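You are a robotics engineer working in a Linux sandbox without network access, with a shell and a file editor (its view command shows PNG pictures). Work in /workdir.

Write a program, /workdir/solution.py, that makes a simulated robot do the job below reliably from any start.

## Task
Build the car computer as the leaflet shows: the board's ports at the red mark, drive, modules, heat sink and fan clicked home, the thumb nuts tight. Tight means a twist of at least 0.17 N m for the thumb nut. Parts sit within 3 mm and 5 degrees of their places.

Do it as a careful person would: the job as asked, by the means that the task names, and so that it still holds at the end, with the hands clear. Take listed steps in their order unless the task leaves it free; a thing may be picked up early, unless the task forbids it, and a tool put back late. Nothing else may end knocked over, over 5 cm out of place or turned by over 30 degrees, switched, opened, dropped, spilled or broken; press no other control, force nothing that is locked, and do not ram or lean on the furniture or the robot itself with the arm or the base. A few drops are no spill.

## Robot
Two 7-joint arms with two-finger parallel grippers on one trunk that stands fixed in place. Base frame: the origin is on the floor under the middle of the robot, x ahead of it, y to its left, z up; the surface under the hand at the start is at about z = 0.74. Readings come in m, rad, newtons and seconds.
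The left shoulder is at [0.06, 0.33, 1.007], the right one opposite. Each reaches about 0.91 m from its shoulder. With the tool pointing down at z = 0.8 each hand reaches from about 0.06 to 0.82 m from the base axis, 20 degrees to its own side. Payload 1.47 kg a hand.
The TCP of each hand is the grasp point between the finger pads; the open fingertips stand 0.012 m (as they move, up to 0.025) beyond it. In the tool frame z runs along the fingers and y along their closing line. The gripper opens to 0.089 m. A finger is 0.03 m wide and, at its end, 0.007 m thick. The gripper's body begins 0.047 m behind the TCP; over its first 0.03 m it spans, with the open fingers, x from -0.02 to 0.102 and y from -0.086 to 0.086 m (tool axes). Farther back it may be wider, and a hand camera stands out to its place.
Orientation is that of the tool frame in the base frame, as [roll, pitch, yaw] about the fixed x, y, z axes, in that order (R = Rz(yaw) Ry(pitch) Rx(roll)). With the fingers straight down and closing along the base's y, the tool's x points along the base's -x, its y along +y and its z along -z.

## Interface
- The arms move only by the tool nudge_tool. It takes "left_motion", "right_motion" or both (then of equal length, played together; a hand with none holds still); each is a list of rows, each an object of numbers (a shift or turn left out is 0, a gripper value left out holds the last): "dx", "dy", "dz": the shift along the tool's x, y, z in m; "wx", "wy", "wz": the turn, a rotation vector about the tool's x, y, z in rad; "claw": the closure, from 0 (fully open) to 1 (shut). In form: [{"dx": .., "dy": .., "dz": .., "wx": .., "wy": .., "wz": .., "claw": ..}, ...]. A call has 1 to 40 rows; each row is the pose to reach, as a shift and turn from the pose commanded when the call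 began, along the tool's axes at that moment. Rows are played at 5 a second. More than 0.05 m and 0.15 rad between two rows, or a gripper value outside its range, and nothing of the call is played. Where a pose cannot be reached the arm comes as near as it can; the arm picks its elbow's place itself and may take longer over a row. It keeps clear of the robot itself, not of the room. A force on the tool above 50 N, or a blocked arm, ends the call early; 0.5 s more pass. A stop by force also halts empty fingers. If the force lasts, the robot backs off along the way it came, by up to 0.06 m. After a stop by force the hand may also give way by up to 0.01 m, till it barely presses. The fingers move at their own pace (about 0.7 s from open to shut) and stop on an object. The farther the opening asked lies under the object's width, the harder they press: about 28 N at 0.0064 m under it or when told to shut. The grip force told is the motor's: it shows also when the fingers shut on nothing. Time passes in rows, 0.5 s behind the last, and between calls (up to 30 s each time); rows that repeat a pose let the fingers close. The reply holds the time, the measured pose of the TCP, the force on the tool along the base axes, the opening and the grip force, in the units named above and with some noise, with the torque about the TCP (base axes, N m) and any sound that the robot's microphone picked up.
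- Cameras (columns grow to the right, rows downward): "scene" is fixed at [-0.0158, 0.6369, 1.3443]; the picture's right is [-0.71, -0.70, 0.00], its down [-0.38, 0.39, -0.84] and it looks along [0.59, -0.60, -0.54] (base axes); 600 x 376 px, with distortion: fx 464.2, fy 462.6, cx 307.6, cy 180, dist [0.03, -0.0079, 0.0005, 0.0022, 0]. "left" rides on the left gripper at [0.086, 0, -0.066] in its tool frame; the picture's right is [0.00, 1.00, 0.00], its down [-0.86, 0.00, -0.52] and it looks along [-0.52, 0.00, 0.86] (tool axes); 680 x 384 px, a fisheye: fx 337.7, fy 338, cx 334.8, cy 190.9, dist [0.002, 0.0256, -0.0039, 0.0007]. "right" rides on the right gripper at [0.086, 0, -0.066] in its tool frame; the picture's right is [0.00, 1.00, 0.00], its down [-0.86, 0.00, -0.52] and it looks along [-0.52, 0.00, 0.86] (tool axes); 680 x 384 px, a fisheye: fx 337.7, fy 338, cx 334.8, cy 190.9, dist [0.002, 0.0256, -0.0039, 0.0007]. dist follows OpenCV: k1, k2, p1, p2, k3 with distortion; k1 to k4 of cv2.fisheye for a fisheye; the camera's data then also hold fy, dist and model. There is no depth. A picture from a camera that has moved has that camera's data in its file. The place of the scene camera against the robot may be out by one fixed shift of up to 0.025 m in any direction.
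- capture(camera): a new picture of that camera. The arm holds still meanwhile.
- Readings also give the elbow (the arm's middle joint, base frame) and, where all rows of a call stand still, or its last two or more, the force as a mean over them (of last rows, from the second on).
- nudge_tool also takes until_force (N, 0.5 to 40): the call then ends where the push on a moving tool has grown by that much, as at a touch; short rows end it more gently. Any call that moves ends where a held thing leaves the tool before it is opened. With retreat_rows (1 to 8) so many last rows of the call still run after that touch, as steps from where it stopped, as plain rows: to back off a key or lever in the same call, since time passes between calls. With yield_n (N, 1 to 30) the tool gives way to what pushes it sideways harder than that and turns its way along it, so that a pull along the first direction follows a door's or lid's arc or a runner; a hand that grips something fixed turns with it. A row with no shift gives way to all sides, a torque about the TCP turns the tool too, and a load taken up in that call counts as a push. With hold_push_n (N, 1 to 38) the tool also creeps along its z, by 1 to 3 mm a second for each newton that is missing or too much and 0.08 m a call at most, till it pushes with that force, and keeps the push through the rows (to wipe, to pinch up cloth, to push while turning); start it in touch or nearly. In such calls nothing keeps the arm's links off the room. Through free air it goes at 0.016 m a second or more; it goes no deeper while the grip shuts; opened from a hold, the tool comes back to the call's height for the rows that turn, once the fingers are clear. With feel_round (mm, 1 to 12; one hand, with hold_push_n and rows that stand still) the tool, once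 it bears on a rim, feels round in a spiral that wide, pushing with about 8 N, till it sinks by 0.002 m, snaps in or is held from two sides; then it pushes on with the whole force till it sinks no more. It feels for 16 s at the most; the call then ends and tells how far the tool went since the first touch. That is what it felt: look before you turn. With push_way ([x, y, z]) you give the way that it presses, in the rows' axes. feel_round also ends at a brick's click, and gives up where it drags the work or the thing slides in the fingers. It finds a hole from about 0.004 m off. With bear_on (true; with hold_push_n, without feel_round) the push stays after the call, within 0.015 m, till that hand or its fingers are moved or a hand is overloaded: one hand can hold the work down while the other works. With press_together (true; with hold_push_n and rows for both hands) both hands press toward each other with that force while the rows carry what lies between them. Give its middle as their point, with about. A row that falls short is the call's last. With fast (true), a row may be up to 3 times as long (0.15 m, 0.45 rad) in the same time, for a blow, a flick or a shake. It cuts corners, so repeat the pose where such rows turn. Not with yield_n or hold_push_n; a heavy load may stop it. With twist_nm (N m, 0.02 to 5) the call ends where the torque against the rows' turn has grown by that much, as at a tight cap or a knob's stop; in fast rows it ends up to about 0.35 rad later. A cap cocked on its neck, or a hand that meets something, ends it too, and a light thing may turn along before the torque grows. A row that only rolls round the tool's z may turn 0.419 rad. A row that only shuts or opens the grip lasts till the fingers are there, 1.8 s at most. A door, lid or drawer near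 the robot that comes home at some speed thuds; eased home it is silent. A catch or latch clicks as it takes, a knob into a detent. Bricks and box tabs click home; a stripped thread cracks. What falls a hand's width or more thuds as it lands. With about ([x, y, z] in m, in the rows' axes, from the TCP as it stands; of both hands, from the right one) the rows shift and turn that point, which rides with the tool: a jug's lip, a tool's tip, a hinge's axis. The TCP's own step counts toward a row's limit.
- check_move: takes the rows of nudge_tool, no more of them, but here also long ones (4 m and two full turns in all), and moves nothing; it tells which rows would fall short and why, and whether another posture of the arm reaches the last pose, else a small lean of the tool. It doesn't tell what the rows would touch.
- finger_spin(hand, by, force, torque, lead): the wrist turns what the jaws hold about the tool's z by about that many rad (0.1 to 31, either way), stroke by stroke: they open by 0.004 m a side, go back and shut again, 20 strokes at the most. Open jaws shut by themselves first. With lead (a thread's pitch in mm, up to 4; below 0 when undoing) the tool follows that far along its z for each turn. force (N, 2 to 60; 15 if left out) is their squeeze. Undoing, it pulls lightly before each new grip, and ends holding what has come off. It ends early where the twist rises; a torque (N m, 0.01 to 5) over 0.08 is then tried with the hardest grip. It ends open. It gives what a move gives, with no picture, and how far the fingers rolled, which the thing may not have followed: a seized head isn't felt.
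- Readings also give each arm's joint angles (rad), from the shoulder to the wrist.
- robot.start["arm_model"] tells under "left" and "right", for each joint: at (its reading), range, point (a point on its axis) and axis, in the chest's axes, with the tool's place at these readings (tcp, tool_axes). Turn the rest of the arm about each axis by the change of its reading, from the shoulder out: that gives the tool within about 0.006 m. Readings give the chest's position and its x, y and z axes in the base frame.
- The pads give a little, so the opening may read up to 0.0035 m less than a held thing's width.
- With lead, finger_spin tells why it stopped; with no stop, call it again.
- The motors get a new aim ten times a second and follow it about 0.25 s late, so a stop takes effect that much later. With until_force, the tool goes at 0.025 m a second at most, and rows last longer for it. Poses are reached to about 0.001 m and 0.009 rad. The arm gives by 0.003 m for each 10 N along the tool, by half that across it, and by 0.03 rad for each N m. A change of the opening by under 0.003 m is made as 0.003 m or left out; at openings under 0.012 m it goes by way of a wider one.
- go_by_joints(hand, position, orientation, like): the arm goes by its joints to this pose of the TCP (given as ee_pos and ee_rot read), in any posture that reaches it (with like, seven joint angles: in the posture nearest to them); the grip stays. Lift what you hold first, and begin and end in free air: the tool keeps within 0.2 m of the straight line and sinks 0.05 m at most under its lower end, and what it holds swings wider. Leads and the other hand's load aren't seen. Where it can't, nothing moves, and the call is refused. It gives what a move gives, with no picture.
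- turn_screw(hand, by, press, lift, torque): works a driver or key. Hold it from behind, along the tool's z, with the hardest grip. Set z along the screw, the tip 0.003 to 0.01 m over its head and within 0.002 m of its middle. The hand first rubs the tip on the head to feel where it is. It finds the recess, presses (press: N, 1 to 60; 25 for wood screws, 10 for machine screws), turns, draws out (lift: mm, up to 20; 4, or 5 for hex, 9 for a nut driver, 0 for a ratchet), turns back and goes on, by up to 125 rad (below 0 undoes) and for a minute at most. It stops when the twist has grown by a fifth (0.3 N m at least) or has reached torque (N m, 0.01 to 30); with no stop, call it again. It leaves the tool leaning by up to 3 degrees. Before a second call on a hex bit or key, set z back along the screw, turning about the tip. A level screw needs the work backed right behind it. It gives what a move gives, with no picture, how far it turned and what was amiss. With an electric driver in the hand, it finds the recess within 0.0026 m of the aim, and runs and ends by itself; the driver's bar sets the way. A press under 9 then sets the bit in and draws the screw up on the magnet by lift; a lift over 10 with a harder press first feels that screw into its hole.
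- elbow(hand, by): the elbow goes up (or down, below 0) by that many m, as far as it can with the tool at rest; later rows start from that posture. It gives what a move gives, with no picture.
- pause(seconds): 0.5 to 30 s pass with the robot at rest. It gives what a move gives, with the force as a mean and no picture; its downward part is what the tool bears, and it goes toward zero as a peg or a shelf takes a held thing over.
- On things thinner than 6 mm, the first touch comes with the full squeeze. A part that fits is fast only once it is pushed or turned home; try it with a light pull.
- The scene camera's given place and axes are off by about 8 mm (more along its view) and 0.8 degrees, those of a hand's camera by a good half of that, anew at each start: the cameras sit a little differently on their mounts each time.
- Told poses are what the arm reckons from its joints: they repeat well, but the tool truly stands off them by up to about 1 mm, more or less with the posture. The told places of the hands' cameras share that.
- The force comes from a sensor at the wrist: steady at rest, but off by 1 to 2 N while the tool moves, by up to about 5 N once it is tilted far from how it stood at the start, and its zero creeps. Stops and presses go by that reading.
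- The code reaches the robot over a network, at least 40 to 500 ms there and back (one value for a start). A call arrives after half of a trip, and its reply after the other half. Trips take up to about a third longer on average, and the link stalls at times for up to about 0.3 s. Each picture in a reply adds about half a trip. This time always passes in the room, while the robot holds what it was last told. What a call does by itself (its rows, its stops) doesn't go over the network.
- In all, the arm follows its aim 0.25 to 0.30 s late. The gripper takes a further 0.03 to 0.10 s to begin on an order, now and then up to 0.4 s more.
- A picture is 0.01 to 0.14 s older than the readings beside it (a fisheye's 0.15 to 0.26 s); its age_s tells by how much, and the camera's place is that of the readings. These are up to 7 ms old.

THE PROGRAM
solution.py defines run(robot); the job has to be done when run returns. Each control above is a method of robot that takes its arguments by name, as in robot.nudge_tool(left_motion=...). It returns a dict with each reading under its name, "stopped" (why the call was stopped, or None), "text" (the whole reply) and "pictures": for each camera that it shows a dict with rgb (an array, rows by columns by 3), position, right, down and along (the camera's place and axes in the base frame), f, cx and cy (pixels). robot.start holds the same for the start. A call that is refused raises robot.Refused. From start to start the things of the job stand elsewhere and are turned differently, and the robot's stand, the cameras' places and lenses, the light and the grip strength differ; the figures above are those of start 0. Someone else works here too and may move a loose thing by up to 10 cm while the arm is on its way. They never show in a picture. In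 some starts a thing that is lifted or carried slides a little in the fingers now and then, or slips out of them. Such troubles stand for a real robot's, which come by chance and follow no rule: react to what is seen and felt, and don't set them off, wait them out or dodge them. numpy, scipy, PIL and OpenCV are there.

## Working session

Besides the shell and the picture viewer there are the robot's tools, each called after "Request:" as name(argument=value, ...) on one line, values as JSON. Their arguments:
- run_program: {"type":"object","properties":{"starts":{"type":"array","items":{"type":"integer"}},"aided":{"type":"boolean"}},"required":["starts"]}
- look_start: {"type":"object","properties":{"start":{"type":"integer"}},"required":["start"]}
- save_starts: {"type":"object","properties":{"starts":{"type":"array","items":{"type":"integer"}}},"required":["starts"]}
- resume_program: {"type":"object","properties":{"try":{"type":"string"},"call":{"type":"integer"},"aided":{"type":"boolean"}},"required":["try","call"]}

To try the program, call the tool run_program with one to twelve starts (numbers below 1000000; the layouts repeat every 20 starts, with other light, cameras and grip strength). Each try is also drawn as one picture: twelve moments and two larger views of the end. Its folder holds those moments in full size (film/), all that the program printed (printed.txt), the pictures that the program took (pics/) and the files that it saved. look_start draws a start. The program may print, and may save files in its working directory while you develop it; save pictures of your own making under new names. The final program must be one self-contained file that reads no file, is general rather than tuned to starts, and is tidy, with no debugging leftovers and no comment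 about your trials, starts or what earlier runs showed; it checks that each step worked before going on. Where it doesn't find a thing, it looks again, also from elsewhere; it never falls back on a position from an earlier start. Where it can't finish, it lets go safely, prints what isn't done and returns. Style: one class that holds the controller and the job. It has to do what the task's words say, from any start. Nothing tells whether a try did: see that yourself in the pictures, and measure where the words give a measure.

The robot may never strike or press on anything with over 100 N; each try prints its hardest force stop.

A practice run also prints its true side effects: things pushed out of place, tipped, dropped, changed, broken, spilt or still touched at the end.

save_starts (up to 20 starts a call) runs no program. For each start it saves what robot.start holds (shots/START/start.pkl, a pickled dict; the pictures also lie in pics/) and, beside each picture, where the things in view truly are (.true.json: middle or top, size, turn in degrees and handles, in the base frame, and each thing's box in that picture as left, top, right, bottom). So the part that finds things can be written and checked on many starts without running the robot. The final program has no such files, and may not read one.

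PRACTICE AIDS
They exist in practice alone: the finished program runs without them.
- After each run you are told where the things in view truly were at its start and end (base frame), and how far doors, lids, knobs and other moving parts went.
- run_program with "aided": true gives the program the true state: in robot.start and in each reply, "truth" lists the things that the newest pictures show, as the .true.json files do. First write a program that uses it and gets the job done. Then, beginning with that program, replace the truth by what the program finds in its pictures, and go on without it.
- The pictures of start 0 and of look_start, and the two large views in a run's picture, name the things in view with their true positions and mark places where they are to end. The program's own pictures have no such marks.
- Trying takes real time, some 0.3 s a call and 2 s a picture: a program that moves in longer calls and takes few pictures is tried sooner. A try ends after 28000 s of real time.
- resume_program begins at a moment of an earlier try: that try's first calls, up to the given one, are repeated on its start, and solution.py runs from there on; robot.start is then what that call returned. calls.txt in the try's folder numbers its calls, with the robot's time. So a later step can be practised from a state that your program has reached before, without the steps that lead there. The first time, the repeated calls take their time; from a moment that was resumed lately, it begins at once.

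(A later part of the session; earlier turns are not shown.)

```bash
cd /workdir && cat src/f4_job.py src/g_run.py dev/log.py dev/mk.sh
```

```text
    # ------------------------------------------------------------ handling

    def take(self, plan, views):
        """Close the fingers on a thing that the views show, after a last look from right over it."""
        hand, thing, grip = plan.hand, plan.thing, plan.grip
        self.travel(hand, shift(z=0.02) @ grip.start @ grip.hold @ shift(z=-HOVER))
        self.jaws(hand, plan.take.opening)
        self.approach(hand, grip.start @ grip.hold @ shift(z=-HOVER))
        view, blockers, spread = self.shoot(hand), self.obstacles(thing, self.room), [0.001] * 3 + [0.01] * 3
        last = fit(thing.shape, grip.start, [view], spread, (4, 3, 2), blockers)
        if last.match < 0.3 and last.count > 15:
            raise RuntimeError(f"the {thing.kind} has been moved")
        place = fit(thing.shape, grip.start, views + [view], spread, (3, 2, 2), blockers).pose
        self.settle(hand, place @ grip.hold @ shift(z=-HOVER))
        self.approach(hand, place @ grip.hold)
        self.jaws(hand, 0)
        if abs(self.opening(hand) - grip.width + 0.0005) > min(0.003, grip.width / 2):
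            self.jaws(hand, plan.take.opening)
            raise RuntimeError(f"the fingers have missed the {thing.kind}")
        # The pads bring the faces square to them and midway between them.
        at = invert(self.tool(hand)) @ place
        middle, across = carry(at, grip.middle), at[:3, :3] @ grip.hold[:3, 1]
        thing.at = shift(*middle * [1, 0, 1]) @ swing(across, np.array([0, 1.0, 0])) @ shift(*-middle) @ at
        thing.holder, thing.grip = hand, grip

    def lift(self, hand):
        stopped = self.move(hand, shift(z=0.03) @ self.tool(hand), 0.01, until_force=15)
        if stopped:
            raise RuntimeError(stopped)

    def let_go(self, hand, opening, holder=None):
        """Open the fingers and draw them back."""
        thing = self.held(hand)
        self.put(thing, self.place_of(thing), holder)
        self.jaws(hand, opening)
        self.move(hand, self.tool(hand) @ shift(z=-HOVER), 0.015)

    def put_down(self, hand, leave):
        """Stand the load on the table or a mat."""
        load = self.held(hand)
        self.travel(hand, shift(z=0.03) @ leave.place @ invert(load.at))
        self.measure_load(self.shoot(hand), load)
        self.approach(hand, shift(z=0.006) @ leave.place @ invert(load.at))
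        self.move(hand, shift(z=-0.006) @ leave.place @ invert(load.at), 0.002, until_force=3)
        self.let_go(hand, leave.opening)
        load.at = leave.place

    def slide(self, thing, goals):
        """Slide the chassis, held by itself or by its cover, to the first of the goals for that thing that a hand can reach."""
        plan = next(filter(None, (self.plan(thing, [goal], (0.05, 0.05)) for goal in goals)), None)
        if plan:
            way = (plan.leave.place - thing.at)[:3, 3] * [1, 1, 0]
            self.take(plan, [])
            self.move(plan.hand, shift(*way) @ self.tool(plan.hand), 0.005)
            self.let_go(plan.hand, plan.leave.opening)
            self.drawn += way
        return plan

    def height_over(self, thing, base, seat):
        return (invert(self.place_of(base) @ seat) @ self.place_of(thing))[2, 3]

    def feed(self, hand, base, seat, enough):
        """Lower the load under a light push, circling where it catches; tell whether it has come that low."""
        load, circles = self.held(hand), 0
        while True:
            before = self.height_over(load, base, seat)
            self.move(hand, shift(z=-before - 0.002) @ self.tool(hand), 0.003, until_force=3.5, yield_n=2)
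            height = self.height_over(load, base, seat)
            circles = 1 if height < before - 0.008 else circles + 1
            if height < enough or circles > 3:
                return height < enough
            self.push(hand, 2.5, 0.0007 * circles)
            if self.height_over(load, base, seat) < enough:
                return True

    def press_home(self, hand):
        """Press till the part clicks, and ease off."""
        self.clicked = False
        for force in (26, 34):
            if not self.clicked:
                self.push(hand, force)
        self.push(hand, 1)
        return self.clicked

    def tighten(self, hand):
        """Spin the nut down till it is tight."""
        load = self.held(hand)
        self.push(hand, 3)
        self.put(load, self.place_of(load), None)
        for _ in range(5):
            stopped = self.call("finger_spin", hand=hand, by=31, lead=1.0, torque=NUT_TORQUE)
            if stopped:
                return "torque" in stopped
        return False

    def set_in(self, plan, base, seat, rim):
        """Bring the load over its seat and make it go home."""
        hand, load = plan.hand, plan.thing

        def over(height, aside=(0, 0)):
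            return self.place_of(base) @ seat @ shift(*aside, height) @ invert(load.at)

        self.travel(hand, over(OVER_POSTS - (self.place_of(base) @ seat)[2, 3]))
        self.aim(hand, base)
        for aside in np.array([(0, 0), (0, 0), (2, 0), (-2, 0), (0, 2), (0, -2)]) * MM:
            self.approach(hand, over(rim + 0.006))
            self.aim(hand, base)
            self.settle(hand, over(rim + 0.0025, aside))
            if load.kind in CLICKING:
                if (self.feed(hand, base, seat, max(rim - 0.002, 0.0022)) or rim < 0.004) and self.press_home(hand):
                    return
            elif self.feed(hand, base, seat, rim - 0.002 if load.kind == "nut" else 0.002):
                return
            self.move(hand, shift(z=rim + 0.006 - self.height_over(load, base, seat)) @ self.tool(hand), 0.005, yield_n=2)
        raise RuntimeError(f"the {load.kind} does not go in")

    # ------------------------------------------------------------ the job

    def candidates(self, kind):
        """The loose parts of a kind; the table is searched if none is known."""
        for thing in [*self.mats, self.chassis][::1 if kind in ("spacer", "cover", "nut") else -1]:
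            if not self.loose([kind]):
                self.look_round(self.middle_of(thing))
        if not self.loose([kind]):
            raise RuntimeError(f"no {kind} is to be seen")
        return self.loose([kind])

    def mount(self, kind, base, seat, rim, failures):
        """Take a part and build it in, after standing it up or handing it over if need be."""
        if self.slide(self.chassis, self.chassis_goals()):
            self.look_round(self.middle_of(self.chassis))
        goals, slants = alike(kind, self.place_of(base) @ seat), (0.5, 0.05 if kind == "nut" else 0.45)
        things = self.candidates(kind)
        things = things[failures % len(things):] + things[:failures % len(things)]
        thing = next((thing for thing in things if len(things) == 1 or self.plan(thing, goals, slants)), things[0])
        for _ in range(4):
            thing, views = self.inspect(thing)
            plan = self.plan(thing, goals, slants) or kind == "memory" and self.plan(thing, goals, STEEP)
            if plan:
                break
            relay = self.plan_relay(thing, self.best_reach(goals[0][:3, 3])[1])
            if not relay:
                raise RuntimeError(f"there is no way to take the {kind}")
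            self.take(relay, views)
            self.lift(relay.hand)
            self.put_down(relay.hand, relay.leave)
        else:
            raise RuntimeError(f"there is no way to bring the {kind} to its place")
        hand, seat = plan.hand, invert(self.place_of(base)) @ plan.leave.place
        self.take(plan, views)
        self.lift(hand)
        self.set_in(plan, base, seat, rim)
        if kind == "nut":
            tight = self.tighten(hand)
            self.move(hand, shift(z=HOVER) @ self.tool(hand), 0.015)
            if not tight:
                raise RuntimeError("the nut does not get tight")
        else:
            self.let_go(hand, plan.leave.opening)
        thing.holder, thing.at = base, seat
        self.confirm(hand, thing)

    def confirm(self, hand, thing):
        """See that a part has stayed in its seat."""
        blockers = [(other.shape, self.place_of(other)) for other in self.mounted() if other is not thing and other.kind != "cover"]
        result = fit(thing.shape, self.place_of(thing), [self.shoot(hand)], [0.001, 0.001, 0.003, 0.02, 0.02, 0.02], blockers=blockers)
        return result

    def put_back(self):
        """Slide the finished computer back to where its chassis stood."""
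        if np.linalg.norm(self.drawn) > 0.02:
            cover = next(thing for thing in self.things if thing.kind == "cover")
            self.put(cover, self.place_of(cover), None)
            self.slide(cover, [shift(*-part * self.drawn) @ cover.at for part in (1, 0.8, 0.6)])

    def recover(self):
        """Get the hands up and empty after a step has failed, and see how things lie there now."""
        for hand in HANDS:
            where, load = self.tool(hand)[:3, 3], self.held(hand)
            if np.linalg.norm(where - PARKING[hand][:3, 3]) < 0.03:
                continue
            if load is self.chassis:
                self.let_go(hand, load.grip.width + 0.008)
            elif load and self.opening(hand) < load.grip.width / 2:
                self.things.remove(load)
            self.move(hand, raised(self.arms[hand], self.tool(hand), TABLE + 0.16), 0.015, until_force=15)
            if self.held(hand):
                leave = self.stance(hand, load, load.grip, self.free_places(load, np.eye(4), hand))
                if not leave:
                    raise RuntimeError(f"there is no room to put the {load.kind} down")
                self.put_down(hand, leave)
            self.look_round(where)

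    def persist(self, action):
        """Try something till it works, a few times at the most; the action is told how often it has failed."""
        for failures in range(7):
            try:
                if failures:
                    self.recover()
                return action(failures)
            except RuntimeError as trouble:
                print("Trouble:", trouble)
        raise RuntimeError("a step keeps failing")

    def build(self):
        done = 0
        try:
            self.get_to_know()
            for kind, onto, seat, rim in STEPS:
                base = next(thing for thing in self.things if thing.kind == onto)
                self.persist(functools.partial(self.mount, kind, base, shift(*np.array(seat) * MM), rim * MM))
                done += 1
            self.put_back()
            print("The computer is built.")
        except RuntimeError as trouble:
            print(f"Giving up, as {trouble}. Not done:", ", ".join(step[0] for step in STEPS[done:]))
        for hand in HANDS:
            self.park(hand)


def run(robot):
    Builder(robot).build()

import pickle,traceback,time,copy
np.set_printoptions(precision=1,suppress=True,linewidth=200)
def tw(a): t=twist(a); return np.r_[t[:3]*1e3,np.degrees(t[3:])]
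LOG=open('dev.txt','w'); FITS=[]
_fit,_detect=fit,detect
def fit(*a,**k):
    r=_fit(*a,**k); FITS.append(r); return r
class Dev(Builder):
    views=[]; tag='survey'; ncall=0; marks=[]
    def say(s,*a): print('[%4.0f]'%s.state['clock'],*a,file=LOG,flush=True)
    def call(s,control,**k):
        s.ncall+=1; r=super().call(control,**k); t=s.state['text']
        extra=' | '.join(l for l in t.split('\n') if not l.startswith(('left_','right_','clock','chest')) and 'joints allow' not in l and 'as much as was asked' not in l)
        if extra: s.say('    !',s.ncall,control,extra[:300])
        return r
    def shoot(s,h):
        v=super().shoot(h); s.ncall+=1; v.index=len(s.views)
        s.views.append(dict(hand=h,tool=v.tool,opening=v.opening,tag=s.tag,mount=v.eye.mount,wood=list(v.eye.wood),call=s.ncall,things=[(t.kind,s.place_of(t),t.holder if t.holder in HANDS else t.holder and t.holder.kind) for t in s.things])); return v
    def save(s): pickle.dump(dict(views=s.views,marks=s.marks,eyes=s.eyes,offsets=s.offsets),open('log.pkl','wb'))
    def calibrate(s,h,v):
        r=super().calibrate(h,v); s.say('calib',h,'%.2f'%FITS[-1].match,r[0][:3,3]*1e3,tw(invert(MOUNT)@s.eyes[h].mount)); return r
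    def find_missing(s,areas,hints=()):
        global detect
        seen={}
        def detect(kind,*a):
            R=_detect(kind,*a); seen.setdefault(kind,[]).extend(R); return R
        old=list(s.things); super().find_missing(areas,hints); detect=_detect
        for k,R in seen.items():
            new=[t for t in s.things if t.kind==k and t not in old]
            s.say('  find',k,' '.join('%.2f(%.2f)%s t%.0f'%(r.score,r.match,(carry(r.pose,SHAPES[k].middle)*1e3).round().astype(int),np.degrees(tilt(r.pose))) for r in R if any(r.pose is t.at for t in new)),'| rest',[round(float(r.score),2) for r in sorted(R,key=lambda r:-r.score) if not any(r.pose is t.at for t in new)][:3])
    def take_stock(s,views,middle,reach,hints=()):
        old=list(s.things); super().take_stock(views,middle,reach,hints)
        gone=[t.kind for t in old if t not in s.things]
        if gone: s.say('  GONE',gone)
    def inspect(s,t): s.tag='inspect '+t.kind; s.say('inspect',t.kind,'v',len(s.views)); return super().inspect(t)
    def look_round(s,p): s.tag='survey'; s.say('look_round',p*1e3,'v',len(s.views)); super().look_round(p); s.say('  chassis',s.chassis.at[:3,3]*1e3,np.degrees(heading(s.chassis.at)).round(1))
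    def take(s,p,views):
        s.tag='take '+p.thing.kind; n=len(FITS)
        s.say('take',p.thing.kind,p.hand,'c%.1f w%.0f d%.0f slant %.0f/%.0f open %.0f/%.0f v%d'%(p.cost,p.grip.width*1e3,p.grip.depth*1e3,np.degrees(slant(p.grip.start@p.grip.hold)),np.degrees(slant(p.leave.place@p.grip.hold)),p.take.opening*1e3,p.leave.opening*1e3,len(s.views)))
        try: super().take(p,views)
        finally:
            if len(FITS)>n: s.say('  last %.2f/%d'%(FITS[n].match,FITS[n].count),tw(invert(p.grip.start)@FITS[n].pose),'w %.1f'%(s.opening(p.hand)*1e3),'held',tw(p.thing.at@p.grip.hold) if p.thing.holder in HANDS else '')
    def measure_load(s,v,load):
        n=len(FITS); a=load.at; super().measure_load(v,load)
        s.say('  load',' '.join('%.2f/%d %s'%(r.match,r.count,tw(invert(v.tool)@r.pose@invert(a)@pose(a[:3,3]))-np.r_[a[:3,3]*1e3,0,0,0]) for r in FITS[n:]))
    def aim(s,h,base):
        s.tag='aim '+s.held(h).kind; b=s.place_of(base)
        try: super().aim(h,base)
        finally: s.say('  base v%d %.2f/%d'%(len(s.views)-1,FITS[-1].match,FITS[-1].count),tw(invert(b)@FITS[-1].pose))
    def set_in(s,plan,base,seat,rim):
        s.cur=(plan.thing,base,seat); super().set_in(plan,base,seat,rim); s.where('in',plan.hand)
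    def where(s,tag,h):
        t,b,seat=s.cur; e=tw(invert(s.place_of(b)@seat)@s.place_of(t)); s.marks.append((tag,t.kind,len(s.views)-1,s.tool(h),e))
        s.say('   ',tag,e,'F',np.array(s.state[h+'_force']),'M',np.array(s.state[h+'_moment'])*100)
    def feed(s,h,*a):
        s.where('start',h); s.feeding=True
        try: return super().feed(h,*a)
        finally: s.feeding=False
    feeding=False
    def move(s,h,goal,step=0.03,**k):
        r=super().move(h,goal,step,**k)
        if s.feeding: s.where('down',h)
        return r
    def push(s,h,f,r=0.0): super().push(h,f,r); s.where('push %.1f r%.1f'%(f,r*1e3),h)
    def confirm(s,h,t):
        s.tag='confirm '+t.kind; p=s.place_of(t); n=len(FITS)
        try: return super().confirm(h,t)
        finally: s.say('  confirm v%d %.2f/%d'%(len(s.views)-1,FITS[n].match,FITS[n].count),tw(invert(p)@FITS[n].pose)); s.save()
    def put_down(s,h,leave): s.tag='put'; s.say('put',leave.place[:3,3]*1e3); super().put_down(h,leave)
    def mount(s,kind,base,seat,rim,f):
        s.say('=====',kind,'try',f,'call',s.ncall)
        try: super().mount(kind,base,seat,rim,f)
        except RuntimeError as e: s.say('TROUBLE',e); raise
        except Exception as e: s.say('CRASH',traceback.format_exc()); raise RuntimeError('crash')
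    def recover(s):
        try: super().recover()
        except RuntimeError as e: s.say('TROUBLE in recover',e); raise
        except Exception as e: s.say('CRASH',traceback.format_exc()); raise RuntimeError('crash')
def run(robot):
    s=Dev(robot)
    try: s.build()
    finally: s.say('END'); s.save()
#!/bin/bash
# usage: mk.sh [tail files]  -> solution.py   (default tail: src/g_run.py)
cd /workdir; cat src/a_head.py src/b_shapes.py src/c_parts.py src/c2_hand.py src/d_sight.py src/e_find.py src/e2_grips.py src/f1_move.py src/f2_see.py src/f3_plan.py src/f4_job.py "${@:-src/g_run.py}" > solution.py; python3 -m py_compile solution.py
```

```bash
cd /workdir && cat runs/011_start25/dev.txt | cut -c1-230 | head -230
```

```text
[  19] calib right 0.87 [531.6  72.8 740.1] [-4.4  4.5 -0.4  0.1  0.5 -0.3]
[  52] calib left 0.88 [531.6  72.7 740. ] [-1.2 -3.9 -1.4  0.3  0.3 -0.4]
[  65]   find board 0.63(0.79)[633 391 766] t0 | rest []
[  65]   find drive 0.74(0.90)[500 438 753] t0 | rest []
[  65]   find fan 0.73(0.78)[489 260 755] t0 | rest [0.73, 0.34, 0.28]
[  65]   find sink 0.61(0.66)[494 340 756] t6 | rest [0.59, 0.25, 0.22]
[  65]   find cover 0.67(0.78)[ 662 -153  768] t0 | rest [0.66, 0.22, 0.15]
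[  65]   find spacer 0.86(0.94)[ 554 -238  769] t0 0.83(0.94)[ 568 -155  769] t0 0.80(0.87)[ 530 -201  770] t1 0.80(0.90)[515 -76 769] t0 | rest [0.86, 0.8, 0.31]
[  65]   find nut 0.88(0.96)[ 409 -307  748] t0 0.87(0.93)[ 389 -225  754] t0 0.80(0.87)[ 471 -149  756] t0 0.69(0.86)[444 -68 756] t0 | rest [0.87, 0.85, 0.79]
[  65]   find memory 0.48(0.65)[639 265 764] t4 | rest [0.47, 0.36, 0.32]
[  65]   find power 0.23(0.47)[562 265 765] t0 | rest [0.22, 0.15]
[  65] ===== drive try 0 call 44
[  65] inspect drive v 14
[  97]   find drive 0.66(0.80)[500 438 753] t0 | rest [0.66, 0.26, 0.25]
[  97] take drive left c0.2 w54 d9 slant 0/0 open 68/68 v16
[ 116]   last 0.74/236 [ 0.6  0.5  0.2 -0.3 -0.2  0. ] w 54.0 held [-0.3  0.   0.7  0.   0.   0. ]
[ 125]   load 0.65/236 [-0.1 -0.1 -0.9 -0.1 -0.2 -0.2] 0.64/236 [-0.4 -0.1 -0.6 -0.  -0.3 -0.2]
[ 125]   base v17 0.84/501 [ 0.2 -0.2  0.4 -0.1 -0.   0. ]
[ 130]   load 0.58/236 [ 0.2 -0.  -0.3 -0.1 -0.1 -0. ] 0.58/236 [ 0.1 -0.  -0.1 -0.  -0.2 -0. ]
[ 130]   base v18 0.76/498 [-0.1  0.  -0.2  0.1 -0.   0. ]
[ 135]     start [-0.8  0.2  8.4  0.   0.3  0.1] F [ 0.1  0.4 -0.6] M [-6.  3.  0.]
[ 136]     down [0.1 0.1 4.  0.2 0.3 0.1] F [ 0.   0.3 -0.2] M [-1.  0. -1.]
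[ 139]     ! 84 nudge_tool heard: snap
[ 139]     push 26.0 r0.0 [ 0.3 -0.1 -0.3 -0.   0.1  0.1] F [-2.1  1.  25.3] M [-5.  7.  2.]
[ 141]     push 1.0 r0.0 [ 0.9  2.2 -0.2 -0.   0.1  0.1] F [-0.5  0.3  3. ] M [-2.  2.  0.]
[ 141]     in [ 0.9  2.2 -0.2 -0.   0.1  0.1] F [-0.5  0.3  3. ] M [-2.  2.  0.]
[ 145]   confirm v19 0.68/236 [ 1.4  1.9  0.  -0.  -0.6 -0. ]
[ 145] ===== board try 0 call 89
[ 145] inspect board v 20
[ 154]   find board 0.61(0.78)[633 391 767] t0 | rest [0.61]
[ 154] take board left c0.1 w18 d10 slant 0/0 open 32/32 v22
[ 171]   last 0.76/637 [ 0.4  0.2 -0.3  0.   0.   0.1] w 17.9 held [-0.6 -0.  -0.2 -0.   0.1 -0. ]
[ 181]   load 0.76/485 [-0.5  0.   0.2  0.  -0.2 -0. ] 0.76/485 [-0.4  0.   0.2 -0.  -0.1 -0. ]
[ 181]   base v23 0.78/276 [ 1.   2.  -0.6  0.   0.   0. ]
[ 183]   load 0.76/485 [-0.1  0.   0.1  0.  -0.  -0. ] 0.76/485 [-0.1 -0.   0.1  0.  -0.  -0. ]
[ 183]   base v24 0.63/271 [ 1.  -0.2  0.   0.  -0.1 -0.2]
[ 188]     start [-0.2 -0.6 61.2 -0.2  0.2  0.5] F [ 0.1  0.  -1.3] M [1. 6. 0.]
[ 190]     down [-0.3 -0.6 59.8 -0.2  0.2  0.4] F [ 0.3 -0.1 -1.2] M [1. 8. 0.]
[ 193]     push 2.5 r0.7 [-0.1 -0.3 48.5 -0.2  0.2  0.4] F [-0.9  0.5 -0.8] M [-5.  4. -4.]
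[ 194]     down [-0.5 -0.5 44.6 -0.2  0.3  0.4] F [ 0.   0.5 -0.1] M [-12.  10.  -1.]
[ 199]     push 2.5 r1.4 [ 0.2 -0.2 35.6 -0.1  0.2  0.3] F [-1.   0.4 -1.4] M [ 1. 12. -6.]
[ 202]     down [-0.2  0.   1.  -0.2 -0.   0.4] F [0.1 0.5 0.9] M [ 3.  6. -4.]
[ 202]     in [-0.2  0.   1.  -0.2 -0.   0.4] F [0.1 0.5 0.9] M [ 3.  6. -4.]
[ 206]   confirm v25 0.72/636 [-0.4 -0.1  1.1 -0.2  0.   0.4]
[ 206] ===== power try 0 call 133
[ 206] inspect power v 26
[ 219]   find power 0.28(0.44)[564 265 775] t8 | rest [0.26, 0.26, 0.25]
[ 219] take power left c0.2 w10 d15 slant 8/0 open 24/24 v28
[ 231]   last 0.25/98 [ 0.5  0.4  0.5 -0.8 -0.   2.2] w 24.3 held 
[ 231] TROUBLE the power has been moved
[ 234] look_round [570.4 260.5 836.8] v 29
[ 250]   chassis [530.1  74.1 740.5] 78.2
[ 250] ===== power try 1 call 162
[ 250] inspect power v 32
[ 264]   find power 0.29(0.47)[563 266 774] t7 | rest [0.28, 0.27, 0.2]
[ 264] take power left c0.2 w10 d15 slant 7/0 open 24/24 v34
[ 285]   last 0.34/98 [ 0.6  0.1  0.6 -0.8  0.1  1.8] w 9.5 held [ 0.3 -0.   0.6 -0.   0.2  0. ]
[ 292]   load 0.49/54 [-1.  -0.1 -1.3  0.  -1.7 -0.1] 0.44/55 [-0.  -0.1 -0.   0.   0.  -0.1]
[ 292]   base v35 0.75/606 [-0.  -0.1  0.6 -0.  -0.1  0.2]
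[ 296]   load 0.60/49 [-1.6 -0.1 -0.8  0.1 -2.2 -0.1] 0.52/50 [-0.  -0.1 -0.   0.1  0.  -0.2]
[ 296]   base v36 0.72/499 [ 0.1 -0.4  0.2 -0.   0.  -0. ]
[ 300]     ! 198 nudge_tool heard: snap
[ 301]     start [ 1.  -0.4  8.6 -0.1 -0.  -0. ] F [-2.8  7.3 12.5] M [ 9. 10.  6.]
[ 302]     down [ 0.8 -0.2  8.7 -0.1 -0.1 -0.1] F [-1.4  0.9  2.8] M [-11.   1.  -2.]
[ 306]     push 2.5 r0.7 [ 0.8 -0.4  8.7  0.1 -0.1 -0. ] F [-2.5  0.6  1.3] M [-6.  5.  2.]
[ 307]     down [ 0.8 -0.4  8.7 -0.1 -0.1 -0.1] F [-0.4  0.3  0.5] M [-9.  4. -5.]
[ 311]     push 2.5 r1.4 [ 0.3 -0.4  9.1 -0.1 -0.  -0. ] F [-0.5  0.7 -0.5] M [-12.  -3.  -1.]
[ 312]     down [ 0.2 -0.4  8.7 -0.1 -0.  -0. ] F [-0.3  0.8  1.1] M [-17.   5.  -6.]
[ 318]     push 2.5 r2.1 [ 0.1 -0.3  9.3 -0.1 -0.1 -0. ] F [ 0.   0.7 -0.6] M [-4.  3.  3.]
[ 319]     down [ 0.1 -0.3  9.  -0.1 -0.1 -0.1] F [-0.3  0.7  0.7] M [-1.  1.  3.]
[ 322]   load 0.67/58 [-0.2  0.   0.1 -0.1 -0.1  0. ] 0.66/49 [-0.   0.  -0.  -0.1  0.   0.1]
[ 322]   base v37 0.62/474 [-0.8  0.2  0.7 -0.3 -0.1  0.3]
[ 327]     start [ 0.5 -0.1  9.  -0.2 -0.3  0.2] F [0.8 4.2 0. ] M [ 2.  1. -5.]
[ 328]     down [ 0.8 -0.8  8.3 -0.2 -0.4  0.2] F [ 0.   1.6 -0.1] M [-8.  8.  1.]
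[ 331]     push 2.5 r0.7 [ 0.7 -0.7  8.2 -0.1 -0.3  0.2] F [0.6 1.3 1.1] M [-15.  11.  -5.]
[ 332]     down [ 0.8 -0.6  8.2 -0.1 -0.3  0.2] F [-0.2  1.2  1.7] M [0. 6. 2.]
[ 337]     push 2.5 r1.4 [ 0.8 -0.8  8.2 -0.1 -0.4  0.3] F [0.  0.9 0.8] M [-2.  3.  0.]
[ 338]     down [ 0.8 -0.7  8.2 -0.1 -0.4  0.3] F [0.2 0.7 0.8] M [-8.  0. -2.]
[ 343]     push 2.5 r2.1 [ 0.8 -0.8  8.5 -0.1 -0.4  0.3] F [-0.1  0.8  0.2] M [-4.  5.  0.]
[ 344]     down [ 0.8 -0.7  8.2 -0.1 -0.4  0.2] F [-0.5  0.7  1.5] M [-8.  5. -3.]
[ 347]   load 0.64/59 [-0.2  0.   0.2 -0.2 -0.2  0.1] 0.65/59 [-0.   0.  -0.  -0.2 -0.   0.1]
[ 347]   base v38 0.62/480 [ 0.   0.1  0.5 -0.3 -0.   0.1]
[ 349]     start [ 2.3 -0.3  9.8 -0.1  0.   0.2] F [-0.4 -1.5  0.7] M [-2.  7.  3.]
[ 350]     down [ 2.2 -0.3  7.3 -0.1  0.1  0. ] F [-0.4 -0.8  1.7] M [-7.  2. -1.]
[ 354]     push 2.5 r0.7 [ 2.2 -0.2  7.4 -0.1  0.1  0. ] F [ 0.3 -0.9  0.6] M [-7.  2.  0.]
[ 355]     down [ 2.2 -0.2  7.4 -0.1  0.1  0. ] F [ 0.2 -0.3  1. ] M [5. 2. 1.]
[ 360]     push 2.5 r1.4 [ 2.2 -0.4  7.4 -0.1  0.1  0. ] F [ 0.7 -1.2  0.5] M [-8.  5. -2.]
[ 361]     down [ 2.3 -0.4  7.4 -0.1  0.1  0. ] F [ 0.3 -0.4  1.8] M [-15.   7.  -7.]
[ 366]     push 2.5 r2.1 [ 2.2 -0.4  7.4 -0.1  0.1  0.2] F [-0.5 -1.   0.7] M [-18.   5.  -9.]
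[ 367]     down [ 2.2 -0.5  7.4 -0.1  0.1  0. ] F [-0.3  0.4  1.8] M [5. 5. 1.]
[ 370]   load 0.67/58 [ 0.4  0.  -0.4 -0.1  0.5 -0. ] 0.65/58 [ 0.   0.  -0.  -0.1 -0.  -0. ]
[ 370]   base v39 0.59/476 [-0.1 -0.2  0.1 -0.2 -0.1 -0.1]
[ 375]     start [-2.1 -1.   9.8 -0.3  0.1 -0.2] F [1.6 8.5 1.2] M [ 20.  -1. -11.]
[ 376]     down [-2.3 -1.2  7.4 -0.3  0.1 -0.1] F [-0.7  1.9  0.7] M [-4.  9. -2.]
[ 380]     push 2.5 r0.7 [-2.2 -1.1  7.2 -0.1  0.1 -0.2] F [0.  1.5 1.1] M [ -6.   3. -10.]
[ 381]     down [-2.2 -1.2  7.2 -0.3  0.1 -0.2] F [0.4 0.8 0.8] M [-10.   2.  -1.]
[ 385]     push 2.5 r1.4 [-2.2 -1.1  7.2 -0.2  0.  -0.2] F [0.  1.2 0.5] M [-5.  7. -4.]
[ 386]     down [-2.2 -1.2  7.2 -0.3  0.  -0.2] F [0.1 0.8 1.1] M [2. 5. 1.]
[ 392]     push 2.5 r2.1 [-2.2 -1.1  7.6 -0.3  0.  -0.2] F [ 0.1  1.2 -0.2] M [-9.  0. -3.]
[ 393]     down [-2.2 -1.2  7.2 -0.3  0.  -0. ] F [-0.4  1.1  1.4] M [-7.  1.  0.]
[ 396]   load 0.63/58 [ 0.   0.   0.  -0.1 -0.2 -0. ] 0.63/58 [ 0.   0.   0.  -0.1 -0.1 -0. ]
[ 396]   base v40 0.57/477 [-0.6 -0.7  0.6 -0.2 -0.  -0.3]
[ 401]     start [ 0.3  1.3  9.5 -0.5 -0.1 -0.1] F [ 6.9 -1.1  1.4] M [-21. -16.   7.]
[ 402]     down [ 0.2  1.1  6.7 -0.6 -0.1 -0.2] F [ 1.3 -0.4 -0.6] M [-13.  -7.   1.]
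[ 406]     push 2.5 r0.7 [-0.   1.1  6.3 -0.6 -0.  -0.2] F [ 1.1 -0.8  1. ] M [-5. -7.  3.]
[ 407]     down [ 0.2  1.   6.3 -0.5 -0.  -0.2] F [0.3 0.4 1.1] M [-16.   0.   0.]
[ 411]     push 2.5 r1.4 [-0.2  0.6  6.4 -0.5 -0.  -0.2] F [ 0.3 -0.3  2.8] M [-10.   0.   1.]
[ 412]     down [-0.   1.   6.4 -0.4 -0.  -0.2] F [0.  0.4 2.2] M [-4. -1.  1.]
[ 418]     push 2.5 r2.1 [ 0.2  0.3  6.4 -0.5 -0.1 -0.2] F [0.4 0.2 0.8] M [-15.   7.   5.]
[ 419]     down [ 0.1  0.3  6.3 -0.5 -0.  -0.2] F [0.3 0.4 1.2] M [-20.  -1.   3.]
[ 422]   load 0.64/59 [-0.1  0.   0.  -0.  -0.1 -0. ] 0.64/59 [-0.  0. -0. -0. -0. -0.]
[ 422]   base v41 0.58/478 [ 0.  -0.3  0.2 -0.2  0.  -0.3]
[ 426]     start [-0.5 -2.6  9.4 -0.1  0.1  0.1] F [-5.3  2.  -0.4] M [ -2.  20. -12.]
[ 428]     down [-0.5 -2.6  6.2  0.   0.1  0.3] F [-1.1  0.7  0.7] M [-7.  4.  1.]
[ 431]     push 2.5 r0.7 [-0.7 -2.6  6.1 -0.   0.1  0.3] F [-0.2  0.5  1.1] M [-7.  3.  0.]
[ 432]     down [-0.6 -2.5  6.1 -0.   0.1  0.3] F [0.  0.4 1. ] M [-2.  0.  3.]
[ 437]     push 2.5 r1.4 [-0.7 -2.5  6.3 -0.1  0.1  0.3] F [-0.1  0.2  0.8] M [-3.  3.  4.]
[ 438]     down [-0.6 -2.6  6.1 -0.   0.1  0.3] F [0.1 0.4 1.4] M [4. 6. 3.]
[ 444]     push 2.5 r2.1 [-0.5 -2.5  6.2 -0.   0.1  0.3] F [-0.1  0.8  0.6] M [-7.  4.  1.]
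[ 445]     down [-0.5 -2.5  6.  -0.   0.1  0.3] F [-0.1  0.8  1.8] M [0. 3. 5.]
[ 446] TROUBLE the power does not go in
[ 450]     ! 286 nudge_tool heard: pop
[ 450] put [670.5  97.6 740. ]
[ 457]   load 0.67/57 [-0.5 -0.   2.1  0.1  2.7 -0.1] 0.56/63 [-0.  -0.   0.   0.1 -0.1 -0.1]
[ 459] TROUBLE in recover the hand has met something on its way
[ 464] put [670.5  97.6 740. ]
[ 470]   load 0.67/68 [ 0.4 -0.   1.   0.  -4.  -0. ] 0.65/57 [ 0.   0.   0.  -0.   0.1 -0. ]
[ 472] TROUBLE in recover the hand has met something on its way
[ 477] put [670.5  97.6 740. ]
[ 483]   load 0.73/66 [ -0.7   0.   -1.9  -0.1 -10.5   0. ] 0.68/57 [ 0.  0.  0. -0.  0. -0.]
[ 485] TROUBLE in recover the hand has met something on its way
[ 491] put [670.5  97.6 740. ]
[ 496]   load 0.70/68 [ 1.   0.   0.4 -0.1 -4.5  0. ] 0.68/57 [ 0.  0.  0. -0.  0.  0.]
[ 499] TROUBLE in recover the hand has met something on its way
[ 504] put [670.5  97.6 740. ]
[ 510]   load 0.73/68 [ 1.   0.   0.4 -0.  -4.4  0. ] 0.72/57 [ 0.  0.  0. -0.  0.  0.]
[ 516] look_round [672.4  96.7 784.8] v 47
[ 531]   chassis [534.3  67.8 741.5] 77.5
[ 531] ===== power try 6 call 329
[ 531] inspect power v 50
[ 546]   find power 0.32(0.58)[672  97 757] t0 | rest [0.32, 0.32, 0.11]
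[ 546] take power left c0.2 w10 d15 slant 0/1 open 24/24 v52
[ 566]   last 0.62/98 [ 0.3  0.   0.3  0.   0.  -0.3] w 9.9 held [ 0.1  0.  -0.2  0.   0.  -0. ]
[ 573]   load 0.72/63 [ 0.9 -0.1 -3.2  0.  -6.3 -0.1] 0.70/55 [ 0.1 -0.1  0.   0.1 -0.1 -0.1]
[ 573]   base v53 0.14/592 [ 1.2 -0.2 -0.   0.  -0.   0.6]
[ 573] TROUBLE the board is not where it was
[ 575] END
```

```bash
cd /workdir && cat dev/dims.py dev/t7.py dev/t9.py dev/t10.py dev/fake.py dev/p10.sh
```

```text
import sys,pickle,time
exec(''.join(open(f'src/{f}.py').read() for f in ('a_head','b_shapes','c_parts','c2_hand','d_sight','e_find','e2_grips','f1_move','f2_see','f3_plan','f4_job')))
np.set_printoptions(precision=2,suppress=True,linewidth=170)
NOM=pose([0.0864,0,-0.0664],[-0.426,-0.426,1.5284])
def mkview(pic,tool,eye,opening=0.089):
    v=make_view(pic,tool,eye,opening); v.rgb=pic['rgb']; return v
def load5():
    L=pickle.load(open('runs/004_start5/log.pkl','rb')); C=pickle.load(open('dev/corr5.pkl','rb')); V=[]
    for l,c in zip(L,C):
        p=l['pic']; u,_,v=np.linalg.svd(np.c_[p['right'],p['down'],p['along']]); cam=pose(p['position'],u@v)@pose(c[:3],c[3:])
        r=l['read']; h=l['hand']; tool=pose(r[h+'_ee_pos'],Rotation.from_euler('xyz',r[h+'_ee_rot']).as_matrix())
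        w=mkview(p,tool,SimpleNamespace(mount=invert(tool)@cam),r[h+'_gripper_width']); w.tag=l['tag']; w.hand=h; V.append(w)
    return V
def fmask(v):
    w=v.opening*500; t=tip_length(v.opening)*1e3
    return make_shape(both_ways(box(None,-18,18,w-2,w+16,t-50,t+2)+box(None,-18,18,w-8,w+50,t-90,t-36)))
def edges_of(shape,T,v,R,extra=(),mask=True):
    e=visible_edges(shape,T,v,([(fmask(v),v.tool)] if mask else [])+list(extra)); e.off,e.w=match_edges(shape,e,v,R); e.uv=e.pixels; return e
def fitdims(solids,T,Vs,freeze=(),iters=10,flat=True,extra=(),sd0=0.001,ties=(),fixz=False,vs=1,Rs=(6,5,4,4,3,3,3,2,2,2,2,2,2,2)):
    solids=[(c,r,l.copy(),h.copy()) for c,r,l,h in solids]; s0=np.array([np.r_[l,h] for _,_,l,h in solids])
    for it in range(iters):
        sh=make_shape(solids,1.5); R=Rs[it]; A=[];b=[];ws=[]; n=len(solids); M=[]
        for vi,v in enumerate(Vs):
            m=edges_of(sh,T,v,R,extra); M.append(m); G=m.slope; J=np.zeros((len(G),6+6*n+6*len(Vs))); J[:,:3]=G; J[:,3:6]=np.cross(m.points,G); J[:,6+6*n+6*vi:12+6*n+6*vi]=J[:,:6]
            own=m.owner; lo,hi=sh.low[own],sh.high[own]; f=(m.points-lo)/np.maximum(hi-lo,1e-6)
            for k in range(3):
                J[np.arange(len(own)),6+6*own+k]=G[:,k]*(1-f[:,k]); J[np.arange(len(own)),9+6*own+k]=G[:,k]*f[:,k]
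            A.append(J);b.append(m.off);ws.append(m.w)
        A=np.vstack(A);b=np.concatenate(b);w0=np.concatenate(ws); x=np.zeros(A.shape[1]); cur=np.array([np.r_[l,h] for _,_,l,h in solids])
        sd=np.full((n,6),sd0 if it>=2 else 1e-6)
        for i,k in freeze: sd[i,k]=1e-7
        pri=np.r_[1e-2,1e-2,1e-7 if fixz else 1e-2,[1e-6 if flat else 1]*2,1,sd.ravel(),np.tile([1e-4*vs]*3+[3e-4]*3,len(Vs))]; mu=np.r_[np.zeros(6),(s0-cur).ravel(),np.zeros(6*len(Vs))]
        for _ in range(4):
            w=w0/(1+((A@x-b)/(R*0.25))**2); H=A.T@(A*w[:,None])+np.diag(1/pri**2); 
            for i,(c,r,l,h) in enumerate(solids):
                cs=[]
                if r: e=np.zeros(len(x)); e[6+6*i+np.array([0,3,1,4])]=[-1,1,1,-1]; cs.append(e)
                if h[2]-l[2]<1e-4: e=np.zeros(len(x)); e[6+6*i+np.array([2,5])]=[-1,1]; cs.append(e)
                for e in cs: H+=np.outer(e,e)*1e14
            for (i,k),(j,l),s in ties:
                e=np.zeros(len(x)); e[6+6*i+k]=1; e[6+6*j+l]=-s; H+=np.outer(e,e)*1e14
            x=np.linalg.solve(H,A.T@(w*b)+mu/pri**2)
        T=T@pose(x[:3],x[3:6]); cur=cur+x[6:6+6*n].reshape(n,6); solids=[(c,r,q[:3],q[3:]) for (c,r,_,_),q in zip(solids,cur)]
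    print('pose',T[:3,3]*1e3,np.degrees(heading(T)).round(2),'tilt',np.degrees(tilt(T)).round(2),'rms',np.sqrt(np.average((A@x-b)**2,weights=w)).round(2))
    se=np.sqrt(np.diag(np.linalg.inv(H)))[6:6+6*n].reshape(n,6)
    for (c,r,l,h),e in zip(solids,se):
        v=np.c_[l,h].ravel()*1e3; e=np.c_[e[:3],e[3:]].ravel()
        print('  ',c,'rod' if r else 'box',' '.join(f'{a:.1f}'+('?' if q>4e-4 else '') for a,q in zip(v,e)))
    return T,solids,M
def overlay(v,m,size=(600,420),zmax=7):
    c=(m.uv.min(0)+m.uv.max(0))/2; z=min(min(np.array(size)/(np.ptp(m.uv,axis=0)+16)),zmax); A=np.array([[-z,0,size[0]/2+z*c[0]],[0,-z,size[1]/2+z*c[1]]])
    im=cv2.warpAffine((255*(np.clip(v.image[...,::-1],0,255)/255.)**0.7).astype(np.uint8),A,size,flags=cv2.INTER_CUBIC)
    for p,o,w in zip(m.uv,m.off,m.w):
        q=A@np.r_[p,1]; cv2.circle(im,(int(q[0]*16),int(q[1]*16)),12,(255,255,0) if abs(o)<0.8 and w>0.2 else (255,0,255),-1,cv2.LINE_AA,4)
    return im
def grid(ims,cols,f='pics/m.png'):
    while len(ims)%cols: ims.append(np.zeros_like(ims[0]))
    cv2.imwrite(f,np.vstack([np.hstack(ims[i:i+cols]) for i in range(0,len(ims),cols)]))
def crop(v,P,r,size=(400,300)):
    c=project(v,np.array(P)); d=np.linalg.norm(camera_of(v)[:3,3]-P); z=size[0]/(2*r/d*338)
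    A=np.array([[-z,0,size[0]/2+z*c[0]],[0,-z,size[1]/2+z*c[1]]])
    return cv2.warpAffine((255*(np.clip(v.image[...,::-1],0,255)/255.)**0.7).astype(np.uint8),A,size,flags=cv2.INTER_CUBIC)
def P0(x,y,z,yaw): return shift(x,y,z)@spin(z=np.radians(yaw))
def symties(i): return [((i,0),(i,3),-1),((i,1),(i,4),-1)]
NAMES={'computer chassis':'chassis','main board':'board','clear cover':'cover','red spacer':'spacer','disk drive':'drive','heat sink':'sink','cooling fan':'fan','memory module':'memory','power module':'power','thumb nut':'nut'}
def truth(n):
    import json,glob
    out={}
    for t in json.load(open(glob.glob(f'shots/{n%20}/pics/*scene*.true.json')[0]))['things']: out.setdefault(NAMES[t['name']],[]).append(t)
    return out
def loadlog(f):
    L=pickle.load(open(f,'rb')); eyes={h:SimpleNamespace(mount=MOUNT.copy(),wood=[]) for h in HANDS}; V=[]
    for l in L:
        if 'tool' not in l:
            r=l['read']; h=l['hand']; l['tool']=pose(r[h+'_ee_pos'],Rotation.from_euler('xyz',r[h+'_ee_rot']).as_matrix()); l['opening']=r[h+'_gripper_width']
        v=mkview(l['pic'],l['tool'],eyes[l['hand']],l['opening']); v.tag=l['tag']; v.hand=l['hand']; v.truth=l.get('truth'); learn_wood(v); V.append(v)
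    return V,eyes
LOGS={5:'runs/004_start5/log.pkl',1:'runs/006_start1/log.pkl',3:'runs/006_start3/log.pkl',10:'runs/006_start10/log.pkl',13:'runs/006_start13/log.pkl'}
def loadrun(d):
    import glob,json
    L=pickle.load(open(d+'/log.pkl','rb')); L=L['views'] if isinstance(L,dict) else L
    F=sorted([f for f in glob.glob(d+'/pics/*.png') if not f.split('/')[-1].startswith('000') and 'scene' not in f],key=lambda f:int(f.split('/')[-1].split('_')[0]))
    eyes={h:SimpleNamespace(mount=MOUNT.copy(),wood=[]) for h in HANDS}; V=[]
    for l,f in zip(L,F[-len(L):] if len(F)>len(L) else F):
        p=json.load(open(f[:-3]+'json')); p['rgb']=cv2.imread(f)[...,::-1]
        v=mkview(p,l['tool'],eyes[l['hand']],l['opening']); v.tag=l['tag']; v.hand=l['hand']; v.file=f; v.meta=l
        if 'mount' in l: v.eye.mount=l['mount']
        if l['tag'] in('chassis','survey'): learn_wood(v)
        V.append(v)
    return V,eyes
NEW=[20,21,22,23,24,26,27,28,30,32,34]
exec(open('dev/dims.py').read())
CAL=pickle.load(open('dev/cal.pkl','rb'))
def prep(n):
    V,eyes=loadrun(f'runs/010_start{n}'); C=CAL[n,'right'][1]; C=shift(z=TABLE-C[2,3])@C
    for h in HANDS: eyes[h].mount=CAL[n,h][0]
    for v in V: v.tool=shift(*(C-CAL[n,v.hand][1])[:3,3])@v.tool
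    return V,C
SYM=dict(board=360,drive=360,fan=90,sink=180,power=180,memory=180,cover=180)
def err(kind,P,TT):
    c=carry(P,SHAPES[kind].middle)
    if kind not in TT: return '%s yaw %.1f'%((P[:3,3]*1e3).round(),np.degrees(heading(P)))
    t=min(TT[kind],key=lambda t:np.linalg.norm(t['centre']-c)); s=SYM.get(kind)
    return '%s y%s t%.0f/%d'%(((c-t['centre'])*1e3).round().astype(int),'' if not s else '%.0f'%((np.degrees(heading(P))-t['yaw']+s/2)%s-s/2),np.degrees(tilt(P)),t.get('tilt',0))
def furnish(V,C):
    Vs=[v for v in V if v.tag=='survey']; c=C[:3,3]; F={}
    for kind,side,h in (('left_mat',1,'left'),('right_mat',-1,'right')):
        W=[v for v in Vs if v.hand==h]; F[kind]=fit_level(kind,find_patch(W,'brown',2*SHAPES[kind].half[:2],c+[0,0.26*side,0]),W,[],(8,6,4,3,2,2)).pose
    F['leaflet']=fit_level('leaflet',find_patch(V,'white',(0.03,0.43),c+[0.18,0,0])@shift(-0.019)@spin(y=-LEAFLET_SLOPE),Vs,[],(14,8,6,4,3,2,2)).pose
    F['room']=shift(*find_corner(Vs,c),TABLE); return F
if __name__=='__main__':
  for n in map(int,sys.argv[1].split(',')):
    V,C=prep(n); TT=truth(n); F=furnish(V,C); B=[(SHAPES['chassis'],C),(SHAPES['leaflet'],F['leaflet'])]; print('==',n)
    for kind in sys.argv[2].split(','):
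        h='right' if kind in('cover','spacer','nut') else 'left'
        Vs=[v for v in V if v.tag=='survey' and v.hand==h]; t=time.time(); o=F['room'][:3,3]
        reg=np.array([[o[0]+0.005,o[1] if h=='right' else C[1,3],TABLE],[o[0]+0.5,C[1,3]+0.5*(h=='left'),TABLE+0.017]])
        for rep in range(2 if kind in ROUND else 1):
            R=detect(kind,Vs,reg,B,[(SHAPES[k],F[k]) for k in ('left_mat','right_mat')]); K=[]
            for r in R:
                if all(np.linalg.norm(carry(r.pose,SHAPES[kind].middle)-carry(k.pose,SHAPES[kind].middle))>0.02 for k in K) and r.score>0.5*R[0].score: K.append(r)
            print(kind,'%.0fs'%(time.time()-t),' | '.join('%.2f(%.2f) %s'%(r.score,r.match,err(kind,r.pose,TT)) for r in K[:5 if kind in ROUND else 2]))
            B+= [(SHAPES[kind],r.pose) for r in K[:4 if kind in ROUND else 1]]
            if len(K)>=4: break
exec(open('dev/t7.py').read().split("if __name__")[0]); exec(open('dev/fake.py').read())
def scene(n):
    import os
    V,C=prep(n); s=Builder(Fake(n%20)); F=furnish(V,C); s.chassis.at=C; s.room.at=F['room']
    s.mats=[s.add(k,F[k]) for k in ('right_mat','left_mat')]; s.add('leaflet',F['leaflet'])
    W={h:[v for v in V if v.tag=='survey' and v.hand==h] for h in HANDS}
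    f=f'/tmp/scene{n}.pkl'
    if os.path.exists(f):
        for k,P in pickle.load(open(f,'rb')): s.add(k,P)
    else:
        t=time.time(); s.find_missing([(W[h],s.region(m.at[:3,3],0.26,0.017)) for h,m in zip(HANDS[::-1],s.mats)])
        for th in s.loose(['sink']): th.at=fins_along_y(th.at,W['left'])
        pickle.dump([(t.kind,t.at) for t in s.loose()],open(f,'wb')); TT=truth(n)
        if __name__=='__main__' and sys.argv[0].endswith('t9.py'): print(n,'%.0fs'%(time.time()-t),len(s.loose()),' | '.join(th.kind[:3]+' '+err(th.kind,th.at,TT) for th in s.loose()))
    return s
if __name__=='__main__':
    for n in map(int,sys.argv[1].split(',')): scene(n)
exec(open("dev/t9.py").read().rsplit("if __name__",1)[0])
def d(p): return '%s%.1f(w%.0f d%.0f l%.0f/%.0f o%.0f/%.0f)'%(p.hand[0],p.grip.cost+p.take.cost+p.leave.cost,p.grip.width*1e3,p.grip.depth*1e3,np.degrees(slant(p.grip.start@p.grip.hold)),np.degrees(slant(p.leave.place@p.grip.hold)),(p.take.opening-p.grip.width)*1e3,(p.leave.opening-p.grip.width)*1e3)
for n in map(int,sys.argv[1].split(',')):
    s=scene(n); out=[]; t0=time.time()
    G=s.chassis_goals()
    if G:
        p=next(filter(None,(s.plan(s.chassis,[g],(0.05,0.05)) for g in G)),None)
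        if p: out.append('CHASSIS '+d(p)+str(((p.leave.place-s.chassis.at)[:2,3]*1e3).round())+'%.0f'%np.degrees(heading(invert(s.chassis.at)@p.leave.place))); s.chassis.at=p.leave.place
        else: out.append('CHASSIS NO')
    for kind,onto,seat,rim in STEPS:
        base=next(t for t in s.things if t.kind==onto); goals=alike(kind,s.place_of(base)@shift(*np.array(seat)*MM)); sl=(0.5,0.05 if kind=='nut' else 0.45)
        if not s.loose([kind]): out.append(kind+' none'); continue
        th=next((t for t in s.loose([kind]) if s.plan(t,goals,sl)),s.loose([kind])[0])
        for k in range(4):
            p=s.plan(th,goals,sl)
            if p: out.append(kind[:3]+' '+d(p)); break
            r=s.plan_relay(th,s.best_reach(goals[0][:3,3])[1])
            if not r: out.append(kind+' STUCK'); break
            out.append('RELAY '+d(r)+'%.0fmm'%(1e3*np.linalg.norm((r.leave.place-th.at)[:2,3]))); th.at=r.leave.place
        s.put(th,p.leave.place if p else goals[0],base)
    print(n,'%.0fs'%(time.time()-t0),' '.join(out).replace(' l0/0','').replace(' o14/14',''))
# kinematic stand-in for the robot (no pictures)
class Fake:
    class Refused(Exception): pass
    def __init__(s,n):
        s.start=pickle.load(open(f'shots/{n}/start.pkl','rb')); s.r=dict(s.start); s.n=0
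        s.arms={h:make_arm(s.start['arm_model'][h],np.array(s.start['chest position'])) for h in HANDS}
    def set(s,h,T,q):
        s.r=dict(s.r); s.r[h+'_ee_pos']=T[:3,3]; s.r[h+'_ee_rot']=Rotation.from_matrix(T[:3,:3]).as_euler('xyz'); s.r['stopped']=None
        if q is not None: s.r[h+'_joint angles']=q
        return s.r
    def go_by_joints(s,hand,position,orientation,like):
        print('   go',hand,np.array(position),np.array(like)); return s.set(hand,pose(position,Rotation.from_euler('xyz',orientation).as_matrix()),like)
    def nudge_tool(s,**k):
        h='left' if 'left_motion' in k else 'right'; rows=k[h+'_motion']; d=np.array([rows[-1].get(x,0) for x in ROW_KEYS])
        T=pose(s.r[h+'_ee_pos'],Rotation.from_euler('xyz',s.r[h+'_ee_rot']).as_matrix())@pose(d[:3],d[3:])
        if d.any(): print('   nudge',h,T[:3,3])
        s.set(h,T,posture(s.arms[h],T))
        if 'claw' in rows[0]: s.r[h+'_gripper_width']=(1-rows[0]['claw'])*FULL_OPENING
        return s.r
    def capture(s,camera): return s.start
export OMP_NUM_THREADS=1; (timeout 500 python3 -u dev/t10.py $1 > /tmp/a.txt 2>&1 & timeout 500 python3 -u dev/t10.py $2 > /tmp/b.txt 2>&1; wait); cat /tmp/a.txt /tmp/b.txt | tr -s ' ' | sed -E 's/(dri|pow|mem|sin|fan|cov|nut|boa) [lr]0\.[0-9]\([^)]*\) ?//g; s/spa [lr]1\.[0-9]\([^)]*\) ?//g'
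```

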